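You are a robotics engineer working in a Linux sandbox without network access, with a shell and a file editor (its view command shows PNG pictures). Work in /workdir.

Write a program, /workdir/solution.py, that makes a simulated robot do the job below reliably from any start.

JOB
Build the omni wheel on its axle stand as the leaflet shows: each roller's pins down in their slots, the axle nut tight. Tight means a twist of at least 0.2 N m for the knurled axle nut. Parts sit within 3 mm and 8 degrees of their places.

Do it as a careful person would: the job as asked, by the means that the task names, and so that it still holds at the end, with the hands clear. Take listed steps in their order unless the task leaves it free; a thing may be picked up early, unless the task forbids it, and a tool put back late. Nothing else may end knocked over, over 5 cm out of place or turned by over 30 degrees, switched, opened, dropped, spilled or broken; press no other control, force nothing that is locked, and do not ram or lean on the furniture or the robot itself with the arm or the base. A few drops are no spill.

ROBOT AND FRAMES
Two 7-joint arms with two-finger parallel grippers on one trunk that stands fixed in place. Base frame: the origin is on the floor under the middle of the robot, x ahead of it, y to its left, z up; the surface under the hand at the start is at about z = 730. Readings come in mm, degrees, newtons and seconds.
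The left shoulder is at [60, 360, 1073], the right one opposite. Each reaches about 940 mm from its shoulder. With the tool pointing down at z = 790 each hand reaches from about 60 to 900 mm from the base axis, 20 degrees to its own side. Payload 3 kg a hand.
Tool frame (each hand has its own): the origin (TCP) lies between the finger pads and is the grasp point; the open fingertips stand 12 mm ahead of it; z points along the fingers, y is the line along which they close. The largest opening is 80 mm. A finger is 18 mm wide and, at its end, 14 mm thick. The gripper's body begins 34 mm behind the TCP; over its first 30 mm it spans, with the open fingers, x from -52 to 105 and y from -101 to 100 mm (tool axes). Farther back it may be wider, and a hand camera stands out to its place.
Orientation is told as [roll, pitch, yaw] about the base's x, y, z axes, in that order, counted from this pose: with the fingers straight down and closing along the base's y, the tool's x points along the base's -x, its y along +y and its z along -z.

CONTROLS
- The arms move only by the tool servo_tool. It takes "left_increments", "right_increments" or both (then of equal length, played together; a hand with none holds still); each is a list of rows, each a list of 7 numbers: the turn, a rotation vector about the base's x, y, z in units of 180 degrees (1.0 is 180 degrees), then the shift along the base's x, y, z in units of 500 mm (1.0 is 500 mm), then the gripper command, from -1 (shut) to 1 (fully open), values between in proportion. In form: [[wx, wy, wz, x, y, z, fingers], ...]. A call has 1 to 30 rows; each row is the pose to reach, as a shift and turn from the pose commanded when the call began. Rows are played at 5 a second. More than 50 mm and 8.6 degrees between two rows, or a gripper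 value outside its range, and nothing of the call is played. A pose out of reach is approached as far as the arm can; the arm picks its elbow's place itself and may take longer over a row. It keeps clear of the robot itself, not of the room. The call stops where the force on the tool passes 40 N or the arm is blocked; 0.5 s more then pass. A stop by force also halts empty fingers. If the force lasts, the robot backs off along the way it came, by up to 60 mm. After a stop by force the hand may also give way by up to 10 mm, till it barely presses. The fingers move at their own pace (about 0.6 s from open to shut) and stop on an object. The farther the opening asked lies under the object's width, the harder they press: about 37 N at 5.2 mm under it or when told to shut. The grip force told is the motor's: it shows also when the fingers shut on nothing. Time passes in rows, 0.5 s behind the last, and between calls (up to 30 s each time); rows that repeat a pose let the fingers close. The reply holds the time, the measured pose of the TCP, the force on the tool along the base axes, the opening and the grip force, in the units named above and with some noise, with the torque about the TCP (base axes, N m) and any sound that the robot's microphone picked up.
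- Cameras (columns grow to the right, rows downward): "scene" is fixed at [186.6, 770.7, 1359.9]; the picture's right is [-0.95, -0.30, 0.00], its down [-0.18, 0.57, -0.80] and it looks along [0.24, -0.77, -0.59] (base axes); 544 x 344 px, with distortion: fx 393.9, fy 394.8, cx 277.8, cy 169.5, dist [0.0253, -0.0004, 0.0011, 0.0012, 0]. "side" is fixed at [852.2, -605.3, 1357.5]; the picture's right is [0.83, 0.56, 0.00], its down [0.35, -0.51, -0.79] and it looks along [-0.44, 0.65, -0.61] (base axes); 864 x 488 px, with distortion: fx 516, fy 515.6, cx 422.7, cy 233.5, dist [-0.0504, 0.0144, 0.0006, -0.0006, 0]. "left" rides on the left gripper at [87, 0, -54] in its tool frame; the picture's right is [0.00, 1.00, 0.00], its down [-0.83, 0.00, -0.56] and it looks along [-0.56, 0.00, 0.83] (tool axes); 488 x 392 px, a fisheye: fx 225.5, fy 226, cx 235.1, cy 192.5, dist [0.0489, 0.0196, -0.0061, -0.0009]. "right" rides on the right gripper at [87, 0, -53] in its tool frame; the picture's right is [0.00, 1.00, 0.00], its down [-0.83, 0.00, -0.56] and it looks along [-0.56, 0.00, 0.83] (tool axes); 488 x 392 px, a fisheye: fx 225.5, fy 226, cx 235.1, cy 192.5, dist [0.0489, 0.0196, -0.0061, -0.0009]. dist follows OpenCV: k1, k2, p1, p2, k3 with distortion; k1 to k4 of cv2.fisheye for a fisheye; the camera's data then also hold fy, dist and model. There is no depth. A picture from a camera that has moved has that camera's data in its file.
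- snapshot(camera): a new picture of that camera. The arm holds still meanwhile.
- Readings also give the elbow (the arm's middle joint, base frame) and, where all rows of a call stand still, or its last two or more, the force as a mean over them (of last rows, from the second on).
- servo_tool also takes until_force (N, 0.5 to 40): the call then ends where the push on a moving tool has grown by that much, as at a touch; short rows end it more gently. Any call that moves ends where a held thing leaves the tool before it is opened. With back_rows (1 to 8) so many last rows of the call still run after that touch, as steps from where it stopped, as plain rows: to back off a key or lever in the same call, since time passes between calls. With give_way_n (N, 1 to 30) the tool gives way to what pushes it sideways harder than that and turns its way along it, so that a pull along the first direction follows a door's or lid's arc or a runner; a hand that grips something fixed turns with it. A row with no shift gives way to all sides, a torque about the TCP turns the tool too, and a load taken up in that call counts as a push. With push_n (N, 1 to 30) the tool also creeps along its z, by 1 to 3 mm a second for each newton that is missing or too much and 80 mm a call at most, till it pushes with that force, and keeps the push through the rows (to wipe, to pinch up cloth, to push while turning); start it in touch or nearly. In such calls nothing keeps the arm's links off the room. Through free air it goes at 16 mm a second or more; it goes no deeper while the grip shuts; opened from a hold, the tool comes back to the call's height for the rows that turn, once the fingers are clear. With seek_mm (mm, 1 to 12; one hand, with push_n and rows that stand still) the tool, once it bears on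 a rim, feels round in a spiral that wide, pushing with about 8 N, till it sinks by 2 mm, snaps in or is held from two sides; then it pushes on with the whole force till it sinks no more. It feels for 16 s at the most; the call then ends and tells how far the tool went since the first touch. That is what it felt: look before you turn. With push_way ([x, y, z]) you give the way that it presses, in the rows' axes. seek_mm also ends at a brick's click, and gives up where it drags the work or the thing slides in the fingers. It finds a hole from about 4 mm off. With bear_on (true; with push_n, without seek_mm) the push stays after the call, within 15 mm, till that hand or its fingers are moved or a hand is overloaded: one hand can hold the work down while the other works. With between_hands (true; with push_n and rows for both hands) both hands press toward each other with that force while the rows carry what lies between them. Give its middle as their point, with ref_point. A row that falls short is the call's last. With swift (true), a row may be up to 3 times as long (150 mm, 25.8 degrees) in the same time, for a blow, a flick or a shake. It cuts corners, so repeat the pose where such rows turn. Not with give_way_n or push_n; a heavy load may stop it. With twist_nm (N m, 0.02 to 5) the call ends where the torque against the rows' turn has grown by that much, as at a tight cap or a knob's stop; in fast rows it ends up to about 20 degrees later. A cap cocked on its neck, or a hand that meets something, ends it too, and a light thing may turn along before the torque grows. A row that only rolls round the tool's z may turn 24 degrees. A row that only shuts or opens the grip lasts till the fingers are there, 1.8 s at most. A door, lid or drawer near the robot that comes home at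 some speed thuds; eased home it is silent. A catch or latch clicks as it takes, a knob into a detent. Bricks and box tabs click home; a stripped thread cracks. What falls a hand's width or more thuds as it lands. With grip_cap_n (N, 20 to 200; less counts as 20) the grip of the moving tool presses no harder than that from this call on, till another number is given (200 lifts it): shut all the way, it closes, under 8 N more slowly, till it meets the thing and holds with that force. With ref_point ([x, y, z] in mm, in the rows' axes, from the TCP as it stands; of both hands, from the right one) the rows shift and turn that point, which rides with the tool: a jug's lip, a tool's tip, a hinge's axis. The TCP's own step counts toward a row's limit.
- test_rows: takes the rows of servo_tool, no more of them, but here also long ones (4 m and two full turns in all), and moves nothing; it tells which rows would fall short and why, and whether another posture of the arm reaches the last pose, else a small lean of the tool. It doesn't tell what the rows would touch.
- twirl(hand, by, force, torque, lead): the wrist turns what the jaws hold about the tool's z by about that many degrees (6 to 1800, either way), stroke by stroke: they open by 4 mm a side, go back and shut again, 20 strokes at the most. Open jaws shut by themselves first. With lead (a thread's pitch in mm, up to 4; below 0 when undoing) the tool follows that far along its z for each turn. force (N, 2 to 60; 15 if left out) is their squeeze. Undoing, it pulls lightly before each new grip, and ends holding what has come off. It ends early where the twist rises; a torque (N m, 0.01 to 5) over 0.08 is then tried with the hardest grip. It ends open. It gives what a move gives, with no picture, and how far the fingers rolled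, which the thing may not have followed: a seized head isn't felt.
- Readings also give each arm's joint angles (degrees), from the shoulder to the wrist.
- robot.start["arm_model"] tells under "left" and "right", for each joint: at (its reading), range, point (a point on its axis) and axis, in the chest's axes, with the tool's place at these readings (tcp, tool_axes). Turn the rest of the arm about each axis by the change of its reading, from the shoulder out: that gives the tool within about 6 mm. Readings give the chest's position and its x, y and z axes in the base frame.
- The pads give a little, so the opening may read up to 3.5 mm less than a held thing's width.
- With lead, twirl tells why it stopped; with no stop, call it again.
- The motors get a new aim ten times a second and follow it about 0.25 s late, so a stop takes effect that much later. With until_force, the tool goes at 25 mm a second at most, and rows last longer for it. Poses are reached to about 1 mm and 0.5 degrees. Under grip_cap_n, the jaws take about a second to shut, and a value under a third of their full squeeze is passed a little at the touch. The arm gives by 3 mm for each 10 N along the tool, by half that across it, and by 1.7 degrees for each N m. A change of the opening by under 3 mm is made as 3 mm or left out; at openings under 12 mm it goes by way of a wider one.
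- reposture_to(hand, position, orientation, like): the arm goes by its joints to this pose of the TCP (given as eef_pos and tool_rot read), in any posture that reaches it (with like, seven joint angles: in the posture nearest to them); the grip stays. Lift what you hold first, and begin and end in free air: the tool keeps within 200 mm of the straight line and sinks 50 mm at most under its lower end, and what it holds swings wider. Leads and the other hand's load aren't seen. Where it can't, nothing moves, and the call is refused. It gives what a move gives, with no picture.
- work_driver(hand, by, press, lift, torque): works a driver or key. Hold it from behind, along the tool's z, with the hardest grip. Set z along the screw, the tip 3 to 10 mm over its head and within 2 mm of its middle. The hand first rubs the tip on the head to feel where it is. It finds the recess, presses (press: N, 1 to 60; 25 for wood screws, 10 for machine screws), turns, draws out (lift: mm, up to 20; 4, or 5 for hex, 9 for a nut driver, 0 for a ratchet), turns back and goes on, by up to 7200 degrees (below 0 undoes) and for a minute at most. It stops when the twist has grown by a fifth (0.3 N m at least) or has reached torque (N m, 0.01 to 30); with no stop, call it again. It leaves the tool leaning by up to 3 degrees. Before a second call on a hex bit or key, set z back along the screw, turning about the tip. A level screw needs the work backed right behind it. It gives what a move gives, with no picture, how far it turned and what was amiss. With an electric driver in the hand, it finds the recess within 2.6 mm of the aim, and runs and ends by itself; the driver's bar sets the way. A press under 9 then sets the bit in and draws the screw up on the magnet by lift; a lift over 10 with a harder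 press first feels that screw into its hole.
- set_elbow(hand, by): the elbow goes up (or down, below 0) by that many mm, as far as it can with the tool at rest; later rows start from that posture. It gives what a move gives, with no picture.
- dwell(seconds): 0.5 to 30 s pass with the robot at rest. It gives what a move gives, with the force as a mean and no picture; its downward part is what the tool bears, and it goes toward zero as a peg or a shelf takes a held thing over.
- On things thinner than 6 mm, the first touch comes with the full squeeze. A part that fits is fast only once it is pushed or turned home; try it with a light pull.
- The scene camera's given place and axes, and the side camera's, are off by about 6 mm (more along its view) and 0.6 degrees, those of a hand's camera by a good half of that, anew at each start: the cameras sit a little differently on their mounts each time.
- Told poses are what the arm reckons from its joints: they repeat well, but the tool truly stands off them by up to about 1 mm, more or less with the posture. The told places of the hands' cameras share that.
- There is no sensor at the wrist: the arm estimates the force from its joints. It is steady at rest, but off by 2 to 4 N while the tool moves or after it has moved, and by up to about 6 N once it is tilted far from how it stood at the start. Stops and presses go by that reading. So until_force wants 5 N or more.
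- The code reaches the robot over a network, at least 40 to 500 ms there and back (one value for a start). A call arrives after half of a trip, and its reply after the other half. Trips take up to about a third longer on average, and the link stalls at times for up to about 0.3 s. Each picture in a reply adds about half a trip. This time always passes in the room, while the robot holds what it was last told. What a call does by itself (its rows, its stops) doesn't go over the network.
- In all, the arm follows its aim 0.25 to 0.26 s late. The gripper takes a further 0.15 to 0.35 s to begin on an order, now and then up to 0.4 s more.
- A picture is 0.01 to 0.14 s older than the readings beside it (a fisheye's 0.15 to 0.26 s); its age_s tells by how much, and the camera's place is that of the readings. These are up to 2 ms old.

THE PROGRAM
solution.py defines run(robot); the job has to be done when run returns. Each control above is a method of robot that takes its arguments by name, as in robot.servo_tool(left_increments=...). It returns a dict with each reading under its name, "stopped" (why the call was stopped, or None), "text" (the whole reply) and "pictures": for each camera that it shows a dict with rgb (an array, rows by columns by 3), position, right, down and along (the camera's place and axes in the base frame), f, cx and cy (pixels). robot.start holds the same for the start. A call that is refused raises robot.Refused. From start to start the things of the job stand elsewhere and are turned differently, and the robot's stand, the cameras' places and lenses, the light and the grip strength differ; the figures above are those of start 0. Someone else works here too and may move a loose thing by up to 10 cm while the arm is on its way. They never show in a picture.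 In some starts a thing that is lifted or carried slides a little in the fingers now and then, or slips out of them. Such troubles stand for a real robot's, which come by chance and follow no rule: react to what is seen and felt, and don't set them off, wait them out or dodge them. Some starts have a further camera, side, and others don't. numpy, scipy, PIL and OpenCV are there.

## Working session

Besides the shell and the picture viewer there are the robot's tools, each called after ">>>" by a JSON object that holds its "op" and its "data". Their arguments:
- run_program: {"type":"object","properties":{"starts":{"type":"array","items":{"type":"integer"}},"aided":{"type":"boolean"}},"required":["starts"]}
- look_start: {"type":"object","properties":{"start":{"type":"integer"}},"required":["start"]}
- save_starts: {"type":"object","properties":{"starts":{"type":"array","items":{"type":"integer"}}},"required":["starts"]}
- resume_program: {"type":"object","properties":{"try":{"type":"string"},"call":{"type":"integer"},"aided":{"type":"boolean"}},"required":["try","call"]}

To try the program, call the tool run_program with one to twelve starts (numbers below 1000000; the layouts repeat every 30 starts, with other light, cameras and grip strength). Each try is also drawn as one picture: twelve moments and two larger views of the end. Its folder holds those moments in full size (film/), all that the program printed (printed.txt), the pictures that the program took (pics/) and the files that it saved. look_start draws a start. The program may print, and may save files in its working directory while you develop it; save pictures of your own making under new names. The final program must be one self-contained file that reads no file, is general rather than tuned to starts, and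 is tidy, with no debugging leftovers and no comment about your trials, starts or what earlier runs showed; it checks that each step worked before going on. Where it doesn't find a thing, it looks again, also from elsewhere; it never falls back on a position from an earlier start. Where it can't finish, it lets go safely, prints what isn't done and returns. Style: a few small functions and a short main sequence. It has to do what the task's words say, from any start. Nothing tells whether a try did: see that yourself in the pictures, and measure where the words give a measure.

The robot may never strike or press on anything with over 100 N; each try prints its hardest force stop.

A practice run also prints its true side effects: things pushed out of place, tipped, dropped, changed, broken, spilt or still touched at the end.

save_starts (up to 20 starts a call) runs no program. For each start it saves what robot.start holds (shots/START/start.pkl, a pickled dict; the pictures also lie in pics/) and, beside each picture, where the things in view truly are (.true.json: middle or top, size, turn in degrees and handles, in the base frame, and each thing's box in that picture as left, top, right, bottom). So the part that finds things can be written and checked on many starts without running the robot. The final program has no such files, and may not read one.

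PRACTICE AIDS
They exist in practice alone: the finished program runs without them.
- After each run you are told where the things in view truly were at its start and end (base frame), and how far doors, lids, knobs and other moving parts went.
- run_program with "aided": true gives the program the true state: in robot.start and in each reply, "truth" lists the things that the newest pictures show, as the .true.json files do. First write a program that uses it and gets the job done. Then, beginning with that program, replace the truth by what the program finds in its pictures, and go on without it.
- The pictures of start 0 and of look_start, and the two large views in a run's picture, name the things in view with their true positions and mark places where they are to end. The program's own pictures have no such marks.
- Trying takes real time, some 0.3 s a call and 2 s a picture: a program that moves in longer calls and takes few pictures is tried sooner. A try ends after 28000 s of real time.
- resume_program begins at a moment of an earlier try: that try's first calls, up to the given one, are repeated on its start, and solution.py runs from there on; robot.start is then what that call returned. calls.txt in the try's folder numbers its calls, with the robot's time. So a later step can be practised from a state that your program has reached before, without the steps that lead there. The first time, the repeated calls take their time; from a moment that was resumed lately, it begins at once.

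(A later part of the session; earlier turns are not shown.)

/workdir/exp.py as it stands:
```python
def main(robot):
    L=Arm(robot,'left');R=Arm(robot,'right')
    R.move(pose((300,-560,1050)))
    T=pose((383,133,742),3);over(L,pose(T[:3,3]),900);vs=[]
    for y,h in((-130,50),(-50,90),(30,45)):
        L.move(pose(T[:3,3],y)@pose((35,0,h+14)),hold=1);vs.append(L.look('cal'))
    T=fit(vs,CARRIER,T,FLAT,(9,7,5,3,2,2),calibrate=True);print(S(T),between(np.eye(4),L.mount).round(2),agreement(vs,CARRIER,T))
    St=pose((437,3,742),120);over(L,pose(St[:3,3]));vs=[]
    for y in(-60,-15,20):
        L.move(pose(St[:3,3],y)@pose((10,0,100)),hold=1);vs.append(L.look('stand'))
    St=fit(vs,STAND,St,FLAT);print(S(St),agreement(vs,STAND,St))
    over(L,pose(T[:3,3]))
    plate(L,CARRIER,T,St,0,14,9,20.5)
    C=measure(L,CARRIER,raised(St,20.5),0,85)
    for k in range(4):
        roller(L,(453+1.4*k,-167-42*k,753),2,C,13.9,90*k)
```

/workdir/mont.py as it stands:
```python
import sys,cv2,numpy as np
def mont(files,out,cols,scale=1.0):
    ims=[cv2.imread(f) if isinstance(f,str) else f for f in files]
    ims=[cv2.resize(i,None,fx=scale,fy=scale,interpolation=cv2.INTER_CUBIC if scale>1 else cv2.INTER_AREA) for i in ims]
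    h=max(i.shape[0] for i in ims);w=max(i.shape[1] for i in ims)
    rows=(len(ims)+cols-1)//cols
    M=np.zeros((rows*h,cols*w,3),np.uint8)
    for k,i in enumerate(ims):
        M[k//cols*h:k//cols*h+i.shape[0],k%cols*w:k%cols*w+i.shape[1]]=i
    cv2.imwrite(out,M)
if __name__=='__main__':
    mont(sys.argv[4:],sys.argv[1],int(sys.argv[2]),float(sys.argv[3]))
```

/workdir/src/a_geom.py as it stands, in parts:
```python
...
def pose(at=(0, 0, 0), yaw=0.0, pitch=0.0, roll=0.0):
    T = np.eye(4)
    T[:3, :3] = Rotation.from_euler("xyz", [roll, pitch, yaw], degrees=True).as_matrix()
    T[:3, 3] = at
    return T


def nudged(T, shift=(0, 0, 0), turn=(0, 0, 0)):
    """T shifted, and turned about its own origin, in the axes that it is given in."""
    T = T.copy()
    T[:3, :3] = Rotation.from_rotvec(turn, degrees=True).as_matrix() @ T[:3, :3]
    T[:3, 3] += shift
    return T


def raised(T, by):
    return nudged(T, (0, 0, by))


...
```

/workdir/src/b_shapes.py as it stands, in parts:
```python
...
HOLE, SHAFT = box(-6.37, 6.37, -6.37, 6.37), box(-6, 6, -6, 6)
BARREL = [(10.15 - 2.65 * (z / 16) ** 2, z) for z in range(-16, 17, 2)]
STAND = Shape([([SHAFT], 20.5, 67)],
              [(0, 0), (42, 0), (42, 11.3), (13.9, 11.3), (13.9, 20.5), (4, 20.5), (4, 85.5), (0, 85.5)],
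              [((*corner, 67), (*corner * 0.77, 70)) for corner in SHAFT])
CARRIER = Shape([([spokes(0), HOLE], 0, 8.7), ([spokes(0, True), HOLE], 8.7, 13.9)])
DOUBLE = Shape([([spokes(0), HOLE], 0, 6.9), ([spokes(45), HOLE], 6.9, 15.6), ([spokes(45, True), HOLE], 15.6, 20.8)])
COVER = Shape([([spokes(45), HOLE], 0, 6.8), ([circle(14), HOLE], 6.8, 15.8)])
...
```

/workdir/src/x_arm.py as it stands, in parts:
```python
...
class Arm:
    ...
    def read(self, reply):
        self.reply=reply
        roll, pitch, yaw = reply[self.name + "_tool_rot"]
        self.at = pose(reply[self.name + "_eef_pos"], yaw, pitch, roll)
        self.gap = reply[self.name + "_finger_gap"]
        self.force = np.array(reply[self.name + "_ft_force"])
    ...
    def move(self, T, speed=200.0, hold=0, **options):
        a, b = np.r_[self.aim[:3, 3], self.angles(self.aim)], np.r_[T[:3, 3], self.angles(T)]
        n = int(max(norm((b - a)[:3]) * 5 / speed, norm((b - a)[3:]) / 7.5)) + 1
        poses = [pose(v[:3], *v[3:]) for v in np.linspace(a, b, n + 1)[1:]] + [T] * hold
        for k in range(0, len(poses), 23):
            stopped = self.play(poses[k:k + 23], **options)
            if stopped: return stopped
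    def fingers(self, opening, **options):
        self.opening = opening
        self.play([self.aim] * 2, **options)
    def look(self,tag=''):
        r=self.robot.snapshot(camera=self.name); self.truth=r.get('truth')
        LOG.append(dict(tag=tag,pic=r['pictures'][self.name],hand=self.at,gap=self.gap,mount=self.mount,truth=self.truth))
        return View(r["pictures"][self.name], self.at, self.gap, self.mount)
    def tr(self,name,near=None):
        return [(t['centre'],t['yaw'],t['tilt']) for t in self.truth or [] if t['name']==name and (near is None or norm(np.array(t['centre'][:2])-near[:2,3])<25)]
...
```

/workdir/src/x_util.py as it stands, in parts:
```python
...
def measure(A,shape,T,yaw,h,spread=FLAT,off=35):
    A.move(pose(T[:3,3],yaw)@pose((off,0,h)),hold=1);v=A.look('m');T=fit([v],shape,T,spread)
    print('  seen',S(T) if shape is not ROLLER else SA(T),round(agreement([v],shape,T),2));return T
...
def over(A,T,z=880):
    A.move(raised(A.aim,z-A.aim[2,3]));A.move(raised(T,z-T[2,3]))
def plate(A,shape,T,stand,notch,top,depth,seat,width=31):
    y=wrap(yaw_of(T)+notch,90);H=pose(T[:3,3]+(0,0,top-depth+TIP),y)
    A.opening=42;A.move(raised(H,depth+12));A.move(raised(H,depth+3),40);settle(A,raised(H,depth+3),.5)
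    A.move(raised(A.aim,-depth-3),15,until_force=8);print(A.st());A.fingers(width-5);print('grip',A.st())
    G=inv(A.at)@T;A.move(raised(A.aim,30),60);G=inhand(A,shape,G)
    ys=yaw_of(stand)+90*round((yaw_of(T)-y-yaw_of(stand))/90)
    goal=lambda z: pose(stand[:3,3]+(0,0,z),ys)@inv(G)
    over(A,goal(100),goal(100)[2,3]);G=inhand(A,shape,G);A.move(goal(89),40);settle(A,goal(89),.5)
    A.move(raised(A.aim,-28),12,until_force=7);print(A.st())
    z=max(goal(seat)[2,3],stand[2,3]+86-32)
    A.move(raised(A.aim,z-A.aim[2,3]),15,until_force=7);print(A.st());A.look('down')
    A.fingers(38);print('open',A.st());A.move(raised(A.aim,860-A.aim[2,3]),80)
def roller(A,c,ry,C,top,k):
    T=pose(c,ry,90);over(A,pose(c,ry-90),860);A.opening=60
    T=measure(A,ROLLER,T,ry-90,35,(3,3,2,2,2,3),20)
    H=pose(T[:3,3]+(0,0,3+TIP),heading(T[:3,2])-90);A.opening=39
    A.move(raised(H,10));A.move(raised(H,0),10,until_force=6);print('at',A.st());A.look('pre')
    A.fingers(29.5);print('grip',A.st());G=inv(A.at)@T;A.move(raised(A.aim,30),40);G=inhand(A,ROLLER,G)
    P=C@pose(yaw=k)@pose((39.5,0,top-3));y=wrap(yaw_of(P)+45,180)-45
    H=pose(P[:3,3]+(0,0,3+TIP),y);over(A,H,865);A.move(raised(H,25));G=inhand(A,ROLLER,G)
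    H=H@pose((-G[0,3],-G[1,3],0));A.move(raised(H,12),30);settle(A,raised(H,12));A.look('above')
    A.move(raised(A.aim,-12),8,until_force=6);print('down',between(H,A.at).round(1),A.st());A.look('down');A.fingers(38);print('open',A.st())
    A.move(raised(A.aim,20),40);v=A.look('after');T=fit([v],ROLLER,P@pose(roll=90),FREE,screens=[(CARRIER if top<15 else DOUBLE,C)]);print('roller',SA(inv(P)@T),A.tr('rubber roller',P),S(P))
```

```bash
cd /workdir; cut -c1-190 runs/009_start6/printed.txt | head -26; cat > show.py <<'E'
import sys,pickle,cv2
from mont import mont
run=sys.argv[1];import glob
D=pickle.load(open(glob.glob(f'runs/{run}_*/views.pkl')[0],'rb'))
if len(sys.argv)<3: print(' '.join(f"{i}:{d['tag']}" for i,d in enumerate(D)));sys.exit()
idx=eval(sys.argv[2]);y0,y1,x0,x1=eval(sys.argv[3]) if len(sys.argv)>3 else (0,392,0,488);sc=float(sys.argv[4]) if len(sys.argv)>4 else 1
ims=[]
for i in idx:
    im=cv2.resize(D[i]['pic']['rgb'][y0:y1,x0:x1,::-1],None,fx=sc,fy=sc,interpolation=cv2.INTER_CUBIC);cv2.putText(im,f"{i} {D[i]['tag']}",(4,16),0,.55,(0,255,255),1);ims.append(im)
mont(ims,'v/a.jpg',min(len(ims),max(1,int(1960//ims[0].shape[1]))))
E
python3 show.py 009; python3 show.py 009 "[6,8,9,11,12,14,15,16,23,30,32,33]" 90,340,110,360 1.9
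```

```text
[383.82 132.70 741.46 | r0.1 p0.1 y3.0] [ 1.42  0.64 -1.29  0.31  0.23  0.1 ] 0.8207840919494629
[437.77 3.38 742.55 | r0.1 p-0.1 y120.8] 0.7233516573905945
   settle 0 [-0.12 -0.3  -0.06 -0.09 -0.2  -0.09]
[384.20 132.50 758.50 | r-0.1 p-0.3 y2.9] err [ 0.4 -0.2  0.  -0.1 -0.3 -0.1] F [ 0.5 -0.2 -0.7] Tz -0.06 gap 41.9 gf 0.0 t 37.0
grip [384.10 132.70 758.40 | r-0.1 p-0.2 y2.9] err [ 0.3 -0.  -0.1 -0.1 -0.2 -0.1] F [ 1.  -1.4  0.1] Tz -0.02 gap 30.7 gf 13.3 t 38.6
  held [-0.25 -0.06 -16.73 | r0.4 p0.3 y0.1] 0.86 gap 30.7
  held [-0.43 0.41 -16.73 | r0.3 p0.3 y-0.1] 0.86 gap 30.7
   settle 0 [ 0.29  0.12  0.32  0.17 -0.19 -0.15]
[438.20 3.30 819.80 | r-0.2 p-0.6 y30.8] err [-0.   0.  -0.5  0.3 -0.1 -0. ] F [ 0.6  1.3 -0.5] Tz -0.12 gap 30.7 gf 13.6 t 48.2
[438.00 3.30 796.50 | r-0.2 p-0.5 y30.8] err [-0.2  0.  -0.   0.2 -0.1 -0. ] F [ 2.2 -0.4  0.2] Tz -0.03 gap 30.7 gf 13.6 t 50.6
open [438.00 3.30 796.70 | r-0.2 p-0.5 y30.8] err [-0.2  0.   0.2  0.2 -0.1 -0. ] F [ 2.2 -0.5  0.8] Tz -0.03 gap 37.8 gf 0.0 t 52.6
  seen [437.85 3.28 763.58 | r-0.1 p-0.2 y121.0] 0.75
  seen [453.92 -166.77 753.32 | tilt 89.7 head 2.3] 0.7
at [454.00 -167.40 768.40 | r0.1 p0.1 y-87.9] err [ 0.1 -0.6  0.1  0.1 -0.1 -0.2] F [1.7 0.3 0.9] Tz -0.04 gap 38.7 gf 0.0 t 66.0
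grip [454.00 -167.30 768.40 | r0.1 p0.0 y-87.9] err [ 0.1 -0.5  0.1  0.  -0.1 -0.2] F [1.4 0.8 0.2] Tz -0.04 gap 31.7 gf 4.6 t 68.0
  held [-0.44 0.46 -15.41 | tilt 89.4 head 90.1] 0.95 gap 31.7
  held [-0.05 0.50 -15.55 | tilt 89.2 head 90.1] 0.79 gap 31.7
   settle 3 [ 0.18  0.11  0.25  0.03  0.14 -0.17]
down [ 0.3  0.2  0.4  0.   0.1 -0.2] [417.40 37.00 790.00 | r-0.1 p0.1 y-59.2] err [ 0.3  0.1  0.4  0.   0.1 -0.2] F [ 2.8 -0.3  0.7] Tz -0.13 gap 31.7 gf 4.3 t 84.5
open [417.40 37.00 790.10 | r-0.1 p0.1 y-59.2] err [ 0.3  0.1  0.5  0.   0.1 -0.2] F [ 3.1 -0.4  0.5] Tz -0.12 gap 37.8 gf 0.0 t 86.5
roller [0.24 -1.08 -0.40 | tilt 89.0 head -89.9] [([418.0, 37.0, 774.0], -60.0, 11)] [417.53 37.10 774.65 | r-0.1 p-0.2 y121.0]
  seen [455.33 -208.87 753.32 | tilt 89.8 head 2.2] 0.69
at [455.10 -208.40 768.50 | r-0.2 p0.0 y-87.8] err [-0.2  0.5  0.2 -0.   0.2 -0. ] F [ 1.1 -1.2 -0.6] Tz -0.18 gap 38.7 gf 0.0 t 97.2
grip [455.20 -208.40 768.60 | r-0.2 p-0.1 y-87.8] err [-0.1  0.5  0.3 -0.1  0.2 -0. ] F [ 1.3 -1.  -1. ] Tz -0.19 gap 31.7 gf 4.5 t 99.0
  held [0.18 0.09 -15.42 | tilt 89.2 head 89.7] 0.91 gap 31.7
  held [1.15 -0.04 -15.82 | tilt 89.1 head 89.4] 0.84 gap 31.7
0:cal 1:cal 2:cal 3:stand 4:stand 5:stand 6:held  7:held  8:down 9:m 10:m 11:pre 12:held  13:held  14:above 15:down 16:after 17:m 18:pre 19:held  20:held  21:above 22:down 23:after 24:m 25:pre 26:held  27:held  28:above 29:down 30:after 31:m 32:pre 33:held  34:held  35:above 36:down 37:after
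```

View /workdir/v/a.jpg

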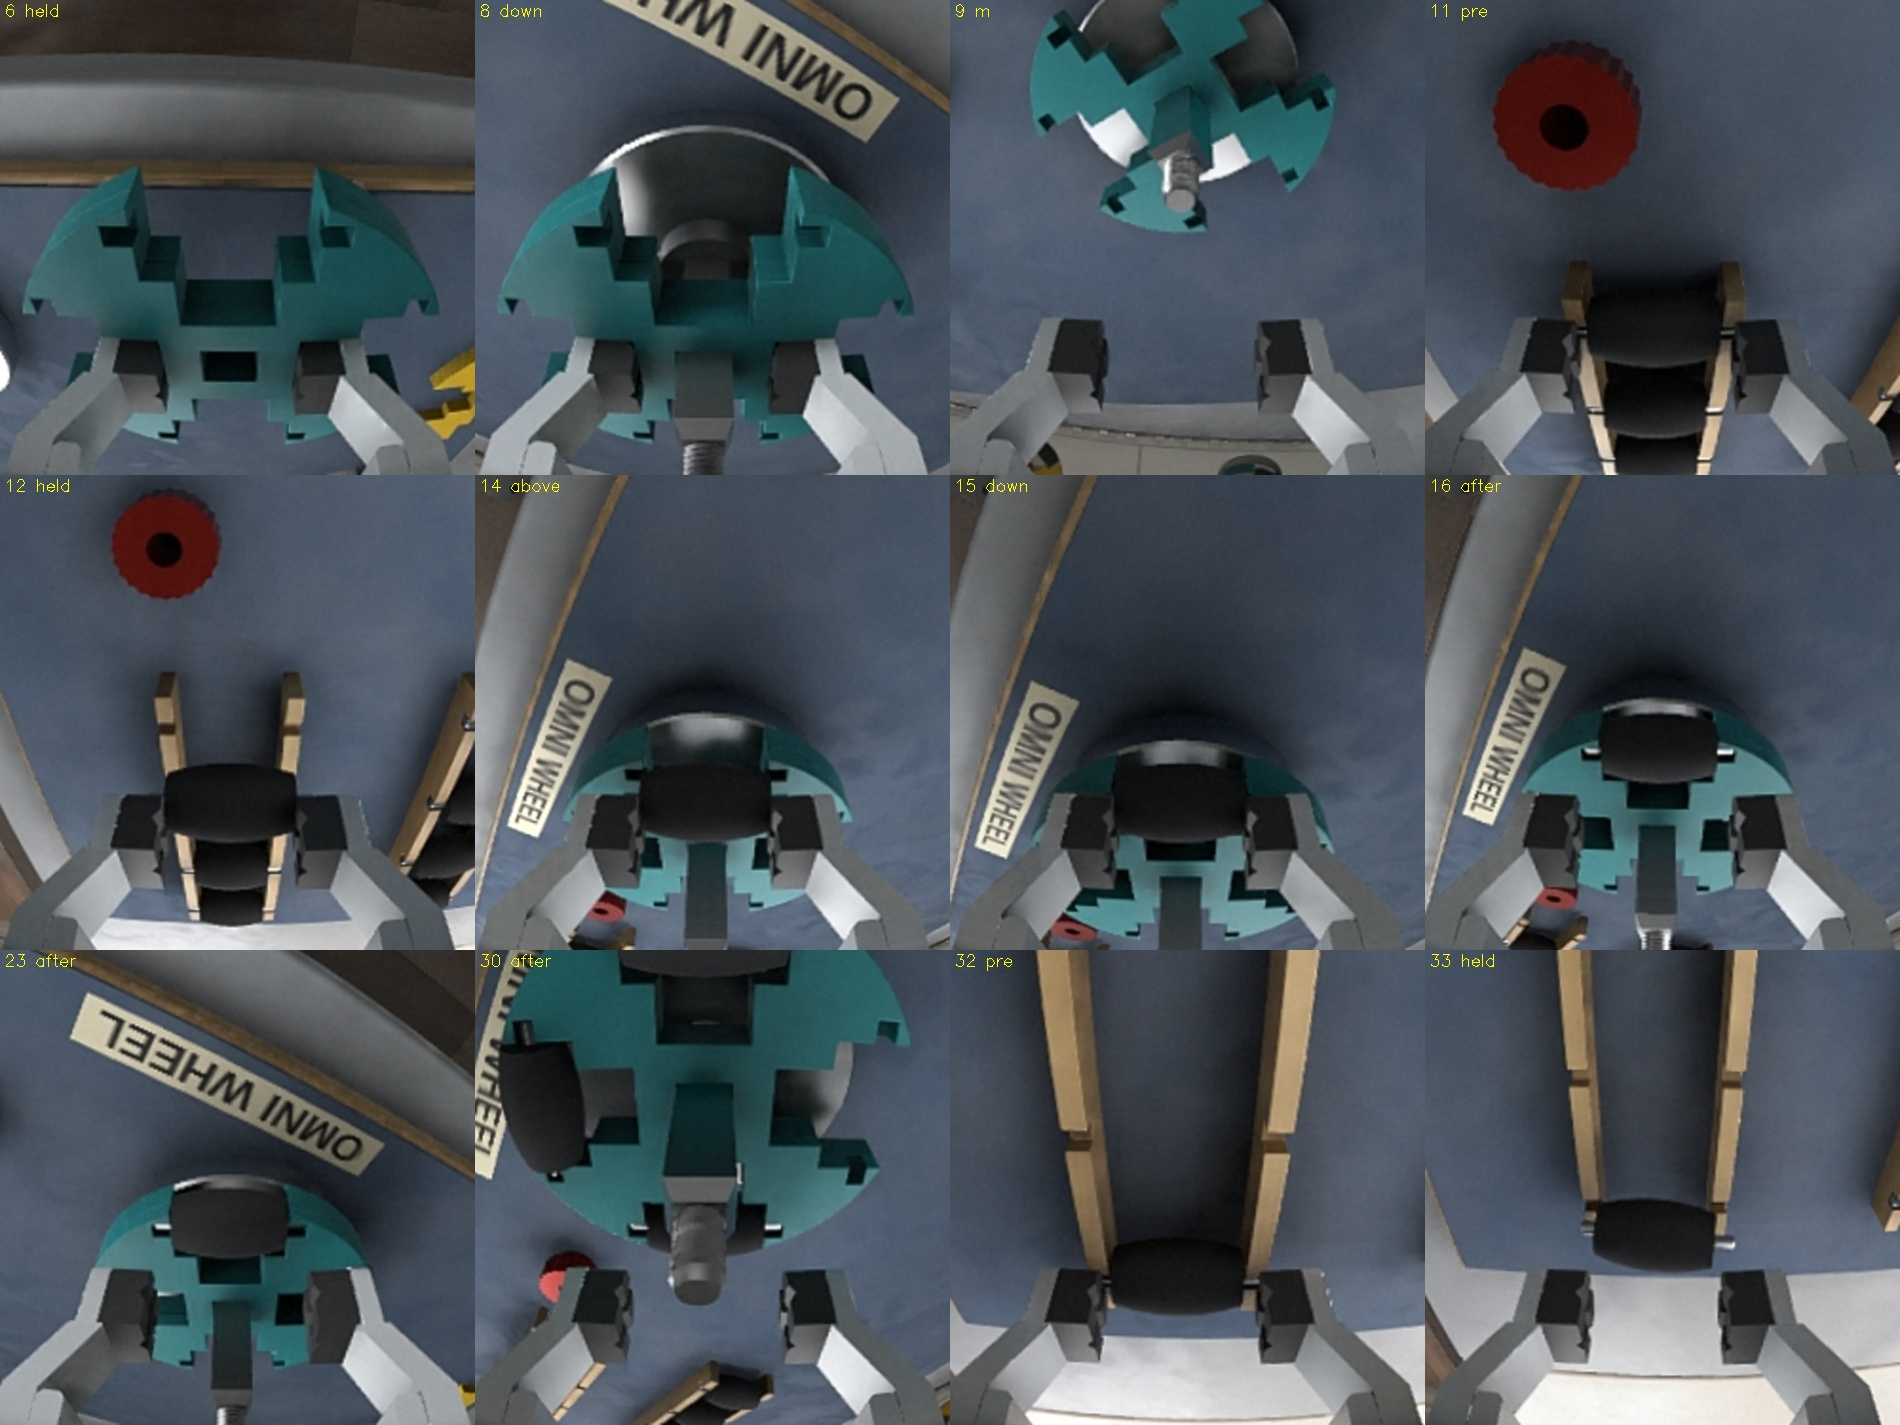

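```bash
cd /workdir; python3 - <<'E'
s=open('src/b_shapes.py').read()
s=s.replace("[([SHAFT], 20.5, 67)]","[([SHAFT], 22, 68)]").replace("(42, 11.3), (13.9, 11.3), (13.9, 20.5), (4, 20.5), (4, 85.5), (0, 85.5)","(42, 12), (13.9, 12), (13.9, 22), (4, 22), (4, 86), (0, 86)").replace("(*corner, 67), (*corner * 0.77, 70)","(*corner, 68), (*corner * 0.77, 71)")
open('src/b_shapes.py','w').write(s)
s=open('src/x_util.py').read()
s=s.replace("A.fingers(width-5)","A.fingers(0)").replace("A.fingers(29.5)","A.fingers(0)").replace("A.look('pre')","").replace("A.look('above')","").replace(";A.look('down');",";")
open('src/x_util.py','w').write(s)
s=open('exp.py').read().replace('20.5','22')
s+='''    T=pose((620,236,742),178);over(L,pose(T[:3,3]));T=measure(L,DOUBLE,T,0,65)
    St=raised(C,-22)
    plate(L,DOUBLE,T,St,45,20.8,10,35.9)
    C=measure(L,DOUBLE,raised(St,35.9),0,75,off=20)
    for k in range(4):
        roller(L,(553+1.4*k,-164-42*k,753),2,C,20.8,45+90*k)
    T=pose((475,275,742),50);over(L,pose(T[:3,3]));T=measure(L,COVER,T,0,65)
    plate(L,COVER,T,St,45,15.8,7.5,56.7)
    C=measure(L,COVER,raised(St,56.7),0,60,off=20)
'''
open('exp.py','w').write(s)
E
cat src/a_geom.py src/b_shapes.py src/c_view.py src/x_arm.py src/x_util.py exp.py > solution.py
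```

```text
(no output)
```

>>> {"op": "run_program", "data": {"starts": [6], "aided": true}}

```text
start 6: the program ran to its end; ended at 367 s after 261 calls; force stops 1, the hardest at 40 N; side effects: none; picture: runs/010_start6/film.png
truly, at the start (base frame, mm): axle stand middle [437.0, 3.0, 785.0], turned 120.0 degrees; roller carrier middle [383.0, 133.0, 749.0], turned 3.0 degrees; double carrier middle [620.0, 236.0, 752.0], turned 178.0 degrees; spoked cover middle [475.0, 275.0, 750.0], turned 50.0 degrees; rubber roller middle [453.0, -167.0, 753.0], turned -88.0 degrees; rubber roller middle [455.0, -209.0, 753.0], turned -88.0 degrees; rubber roller middle [456.0, -251.0, 753.0], turned -88.0 degrees; rubber roller middle [457.0, -293.0, 753.0], turned -88.0 degrees; rubber roller middle [553.0, -164.0, 753.0], turned -88.0 degrees; rubber roller middle [555.0, -206.0, 753.0], turned -88.0 degrees; rubber roller middle [556.0, -248.0, 753.0], turned -88.0 degrees; rubber roller middle [557.0, -290.0, 753.0], turned -88.0 degrees; knurled axle nut middle [437.0, -111.0, 749.0], turned 150.0 degrees; blue project board middle [524.0, -24.0, 743.0], turned -88.0 degrees; omni wheel leaflet middle [849.0, -51.0, 863.0], turned -99.0 degrees; servo horn pack middle [570.0, 420.0, 738.0], turned -12.0 degrees
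truly, at the end (base frame, mm): axle stand middle [493.0, -72.0, 785.0], turned 127.0 degrees; roller carrier middle [436.0, 0.0, 749.0], turned 30.0 degrees; double carrier middle [434.0, 1.0, 769.0], turned 120.0 degrees; spoked cover middle [434.0, 2.0, 790.0], turned 29.0 degrees; rubber roller middle [416.0, 34.0, 752.0], turned -60.0 degrees; rubber roller middle [402.0, -20.0, 752.0], turned 30.0 degrees; rubber roller middle [456.0, -250.0, 753.0], turned -88.0 degrees; rubber roller middle [470.0, 20.0, 752.0], turned 30.0 degrees; rubber roller middle [396.0, 12.0, 774.0], turned -16.0 degrees; rubber roller middle [424.0, -36.0, 778.0], turned -105.0 degrees; rubber roller middle [472.0, -8.0, 778.0], turned -24.0 degrees; rubber roller middle [557.0, -290.0, 753.0], turned -88.0 degrees; knurled axle nut middle [437.0, -111.0, 749.0], turned 150.0 degrees; blue project board middle [524.0, -24.0, 743.0], turned -88.0 degrees; omni wheel leaflet middle [849.0, -51.0, 863.0], turned -99.0 degrees
truly, parts that move: brown mailer right inner wall turns from 90 (shut) to 0 (open) degrees: 0 at the start, 0 to 0 on the way, 0 at the end
 1.0 degrees)
   STOP None [552.70 -280.20 822.90 | r0.3 p-0.4 y-86.3] err [-3.4  6.4 31.5 -0.3 -0.2  0.7] F [ 0.  -0.3 -1.3] Tz -0.06 gap 39.0 gf 0.1 t 311.2 !left hand out of reach, approached as far as the arm can: row 8 (row 8: the arm is stretched; short by 3.0 mm and 0.0 degrees)
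   STOP None [552.70 -279.70 818.90 | r0.4 p-0.4 y-86.8] err [-5.2 10.  51.1 -0.4 -0.4  0.6] F [ 0.2 -0.3 -2.1] Tz -0.06 gap 39.0 gf 0.0 t 312.2 !left hand out of reach, approached as far as the arm can: row 1 (row 1: the arm is stretched; short by 31.0 mm and 1.0 degrees)
at [552.70 -279.70 818.90 | r0.4 p-0.4 y-86.8] err [0. 0. 0. 0. 0. 0.] F [ 0.2 -0.3 -2.1] Tz -0.06 gap 39.0 gf 0.0 t 312.2 !left hand out of reach, approached as far as the arm can: row 1 (row 1: the arm is stretched; short by 31.0 mm and 1.0 degrees)
grip [552.70 -279.70 818.80 | r0.4 p-0.4 y-86.8] err [ 0.   0.  -0.1  0.   0.   0. ] F [ 0.2 -0.3 -2. ] Tz -0.06 gap 0.0 gf 16.7 t 313.8
  held [9.83 2.96 -67.61 | tilt 90.0 head 89.2] 0.21 gap 0.0
  held [9.87 2.34 -65.17 | tilt 88.7 head 87.8] 0.33 gap 0.0
   settle 3 [ 0.22  0.04 -0.13  0.05  0.19  0.07]
down [ 0.3 -0.1 -0.6  0.   0.2  0.1] [444.10 50.50 804.70 | r-0.2 p-0.0 y-104.3] err [-0.3 -0.1 -0.6  0.   0.2  0.1] F [ 1.4  0.6 -2.9] Tz -0.03 gap 0.0 gf 16.9 t 328.8
open [444.00 50.60 804.70 | r-0.2 p-0.0 y-104.3] err [-0.4  0.  -0.6  0.   0.2  0.1] F [ 1.4  0.6 -3.1] Tz -0.02 gap 38.1 gf 0.0 t 330.6
roller [3.85 1.27 2.91 | tilt 92.2 head -89.6] [] [443.60 40.42 790.33 | r-0.1 p1.5 y75.6]
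  seen [475.38 275.60 741.72 | r0.2 p-0.1 y49.7] 0.87
   settle 3 [ 0.42 -0.7  -0.12 -0.1  -0.01  0.02]
[474.90 275.10 762.00 | r-0.1 p0.0 y4.7] err [-1.  -0.2 -0.  -0.1 -0.   0. ] F [ 2.5 -1.9 -1.9] Tz -0.09 gap 41.9 gf 0.0 t 347.2
grip [475.50 274.80 761.90 | r0.0 p0.0 y4.7] err [-0.4 -0.5 -0.1  0.   0.   0. ] F [ 1.6 -1.7 -1.3] Tz -0.2 gap 26.9 gf 21.8 t 349.2
  held [0.55 0.38 -20.20 | r0.2 p-0.2 y45.1] 0.85 gap 26.9
  held [0.40 0.51 -20.37 | r0.2 p-0.1 y44.9] 0.88 gap 26.9
   settle 1 [ 0.03  0.12 -0.17  0.19  0.14 -0.03]
[435.20 -0.20 817.30 | r-0.1 p0.1 y-15.3] err [-0.7 -0.7 -0.5  0.2  0.1 -0. ] F [ 0.6 -0.5 -1. ] Tz -0.03 gap 26.9 gf 22.1 t 360.4
[435.60 0.10 813.40 | r-0.1 p0.1 y-15.3] err [-0.3 -0.4 -0.1  0.2  0.1 -0. ] F [ 1.3  0.5 -0.2] Tz -0.18 gap 26.9 gf 22.0 t 361.6
open [435.40 0.00 813.50 | r-0.1 p0.1 y-15.3] err [-0.5 -0.5  0.   0.2  0.1 -0. ] F [ 1.9  1.1 -0.1] Tz -0.07 gap 37.8 gf 0.0 t 363.4
  seen [433.99 1.76 789.16 | r0.4 p2.4 y118.6] 0.29
```

```bash
cd /workdir; grep -E "^grip|held|STOP|^roller" runs/010_start6/printed.txt | sed 's/\[.*Tz//' | cut -c1-130
```

```text
grip  -0.02 gap 30.7 gf 21.9 t 39.1
  held [-0.37 0.14 -16.75 | r0.3 p0.0 y-0.0] 0.87 gap 30.7
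  held [0.01 0.12 -19.87 | r0.3 p-0.3 y-0.1] 0.84 gap 30.7
grip  -0.09 gap 31.0 gf 22.1 t 74.4
  held [-0.02 -0.15 -14.94 | tilt 89.9 head 89.6] 0.97 gap 31.0
  held [0.40 0.66 -15.66 | tilt 90.1 head 89.0] 0.9 gap 31.0
roller [0.13 0.85 2.03 | tilt 85.2 head -87.3] [([416.0, 34.0, 752.0], -60.0, 55)] [416.26 34.97 768.94 | r1.0 p0.5 y119.7]
grip  -0.05 gap 31.0 gf 21.3 t 99.5
  held [-0.28 -0.37 -15.75 | tilt 89.4 head 89.8] 0.96 gap 31.0
  held [1.06 -0.12 -16.12 | tilt 89.5 head 89.6] 0.94 gap 31.0
roller [0.72 -0.74 1.29 | tilt 92.1 head -91.5] [([402.0, -20.0, 752.0], 30.0, 11)] [401.48 -18.89 769.95 | r0.5 p-1.0 y-150.4]
   STOP stopped in row 1 (left hand): the force on the tool passed its limit at 40 N (the readings  -0.01 gap 34.6 gf 0.1 t 131.3
grip  -0.01 gap 34.6 gf 0.1 t 131.3
   STOP stopped in row 4 (left hand): the held thing left the tool; the commanded pose is now the   -0.06 gap 0.0 gf 15.2 t 132.9
  held [-0.31 0.25 -15.10 | tilt 89.7 head 90.7] 0.22 gap 0.0
  held [-1.14 -1.95 -15.10 | tilt 89.1 head 90.2] 0.14 gap 0.0
roller [-0.84 -1.01 -2.20 | tilt 85.5 head -87.8] [] [455.35 -33.68 769.65 | r-1.0 p-0.5 y-60.3]
   STOP stopped in row 6 (left hand): the force on the tool changed by as much as was asked; the c  -0.14 gap 39.0 gf 0.0 t 158.4
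grip  -0.12 gap 31.0 gf 22.1 t 160.0
  held [0.32 0.12 -15.58 | tilt 89.8 head 90.0] 1.0 gap 31.0
  held [1.36 -0.17 -16.37 | tilt 89.9 head 89.9] 1.0 gap 31.0
roller [0.04 -2.05 -0.26 | tilt 90.3 head -89.6] [([470.0, 20.0, 752.0], 30.0, 35)] [470.13 20.18 768.63 | r-0.5 p1.0 y29.6]
grip  -0.09 gap 30.7 gf 21.7 t 194.5
  held [0.12 -0.24 -22.83 | r-0.3 p0.0 y135.0] 0.79 gap 30.7
  held [-0.43 -0.07 -22.87 | r-0.3 p0.0 y134.9] 0.82 gap 30.7
   STOP stopped in row 6 (left hand): the force on the tool changed by as much as was asked; the c  -0.14 gap 38.7 gf 0.1 t 223.3
grip  -0.05 gap 31.0 gf 21.5 t 224.9
  held [0.48 0.35 -15.46 | tilt 89.5 head 89.5] 0.91 gap 31.0
  held [1.90 0.37 -16.21 | tilt 89.9 head 89.2] 0.96 gap 31.0
roller [0.77 -2.25 -3.02 | tilt 93.0 head -91.1] [([396.0, 12.0, 774.0], -17.0, 32)] [395.53 11.98 791.32 | r1.5 p0.1 y165.6]
grip  -0.17 gap 31.0 gf 22.3 t 252.2
  held [-0.33 0.07 -15.61 | tilt 90.2 head 90.5] 0.91 gap 31.0
  held [0.08 -0.29 -16.48 | tilt 90.6 head 90.6] 0.97 gap 31.0
roller [-1.90 0.42 4.88 | tilt 91.5 head -92.2] [([424.0, -36.0, 778.0], -105.0, 9)] [424.00 -36.08 792.42 | r0.1 p-1.5 y-104.4]
grip  0.01 gap 31.0 gf 21.7 t 282.0
  held [0.14 0.30 -16.00 | tilt 89.2 head 89.7] 0.97 gap 31.0
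  held [1.28 0.75 -16.45 | tilt 89.2 head 89.8] 0.93 gap 31.0
roller [1.36 -1.47 0.92 | tilt 91.9 head -90.4] [([472.0, -8.0, 778.0], -26.0, 76)] [472.06 -7.63 791.43 | r-1.5 p-0.1 y-14.4]
   STOP None  -0.06 gap 38.1 gf 0.0 t 305.1 !left hand out of reach, approached as far as the arm can: row 10 (row 10: the arm is 
   STOP None  -0.17 gap 60.2 gf 0.1 t 306.6 !left hand out of reach, approached as far as the arm can: row 1 (row 1: the arm is st
   STOP None  -0.09 gap 39.0 gf 0.0 t 308.6 !left hand out of reach, approached as far as the arm can: row 1 (row 1: the arm is st
   STOP None  -0.06 gap 39.0 gf 0.1 t 311.2 !left hand out of reach, approached as far as the arm can: row 8 (row 8: the arm is st
   STOP None  -0.06 gap 39.0 gf 0.0 t 312.2 !left hand out of reach, approached as far as the arm can: row 1 (row 1: the arm is st
grip  -0.06 gap 0.0 gf 16.7 t 313.8
  held [9.83 2.96 -67.61 | tilt 90.0 head 89.2] 0.21 gap 0.0
  held [9.87 2.34 -65.17 | tilt 88.7 head 87.8] 0.33 gap 0.0
roller [3.85 1.27 2.91 | tilt 92.2 head -89.6] [] [443.60 40.42 790.33 | r-0.1 p1.5 y75.6]
grip  -0.2 gap 26.9 gf 21.8 t 349.2
  held [0.55 0.38 -20.20 | r0.2 p-0.2 y45.1] 0.85 gap 26.9
  held [0.40 0.51 -20.37 | r0.2 p-0.1 y44.9] 0.88 gap 26.9
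```

```bash
cd /workdir; cp exp.py exp_full.py; cat > exp.py <<'E'
def main(robot):
    L=Arm(robot,'left');R=Arm(robot,'right')
    L.move(pose((300,560,1050)))
    rs=[t for t in robot.start['truth'] if t['name']=='rubber roller']
    for k,t in enumerate(rs+rs[:4]):
        c=np.array(t['centre']);B=k%3==2
        H=pose(c+(0,0,16 if B else 2.5),t['yaw']+(0 if B else 90));R.opening=39 if B else 30
        R.move(raised(H,100));R.move(raised(H,12));R.move(H,12,until_force=6);R.fingers(0);g=R.gap;z=R.at[2,3]-c[2]
        s=R.move(raised(H,100),100) or R.move(nudged(H,(0,150,100))) or R.move(raised(H,25));R.look()
        print(k,'B' if B else 'A',g,R.gap,R.reply['right_grasp_force'],[((np.array(a)-R.at[:3,3]+(0,0,z)).round(0).tolist(),y,ti) for a,y,ti in R.tr('rubber roller',R.at)])
        R.move(raised(H,10));R.move(raised(H,1),10,until_force=6);R.fingers(39 if B else 30);R.move(raised(H,60))
E
cat src/a_geom.py src/b_shapes.py src/c_view.py src/x_arm.py src/x_util.py exp.py > solution.py
```

```text
(no output)
```

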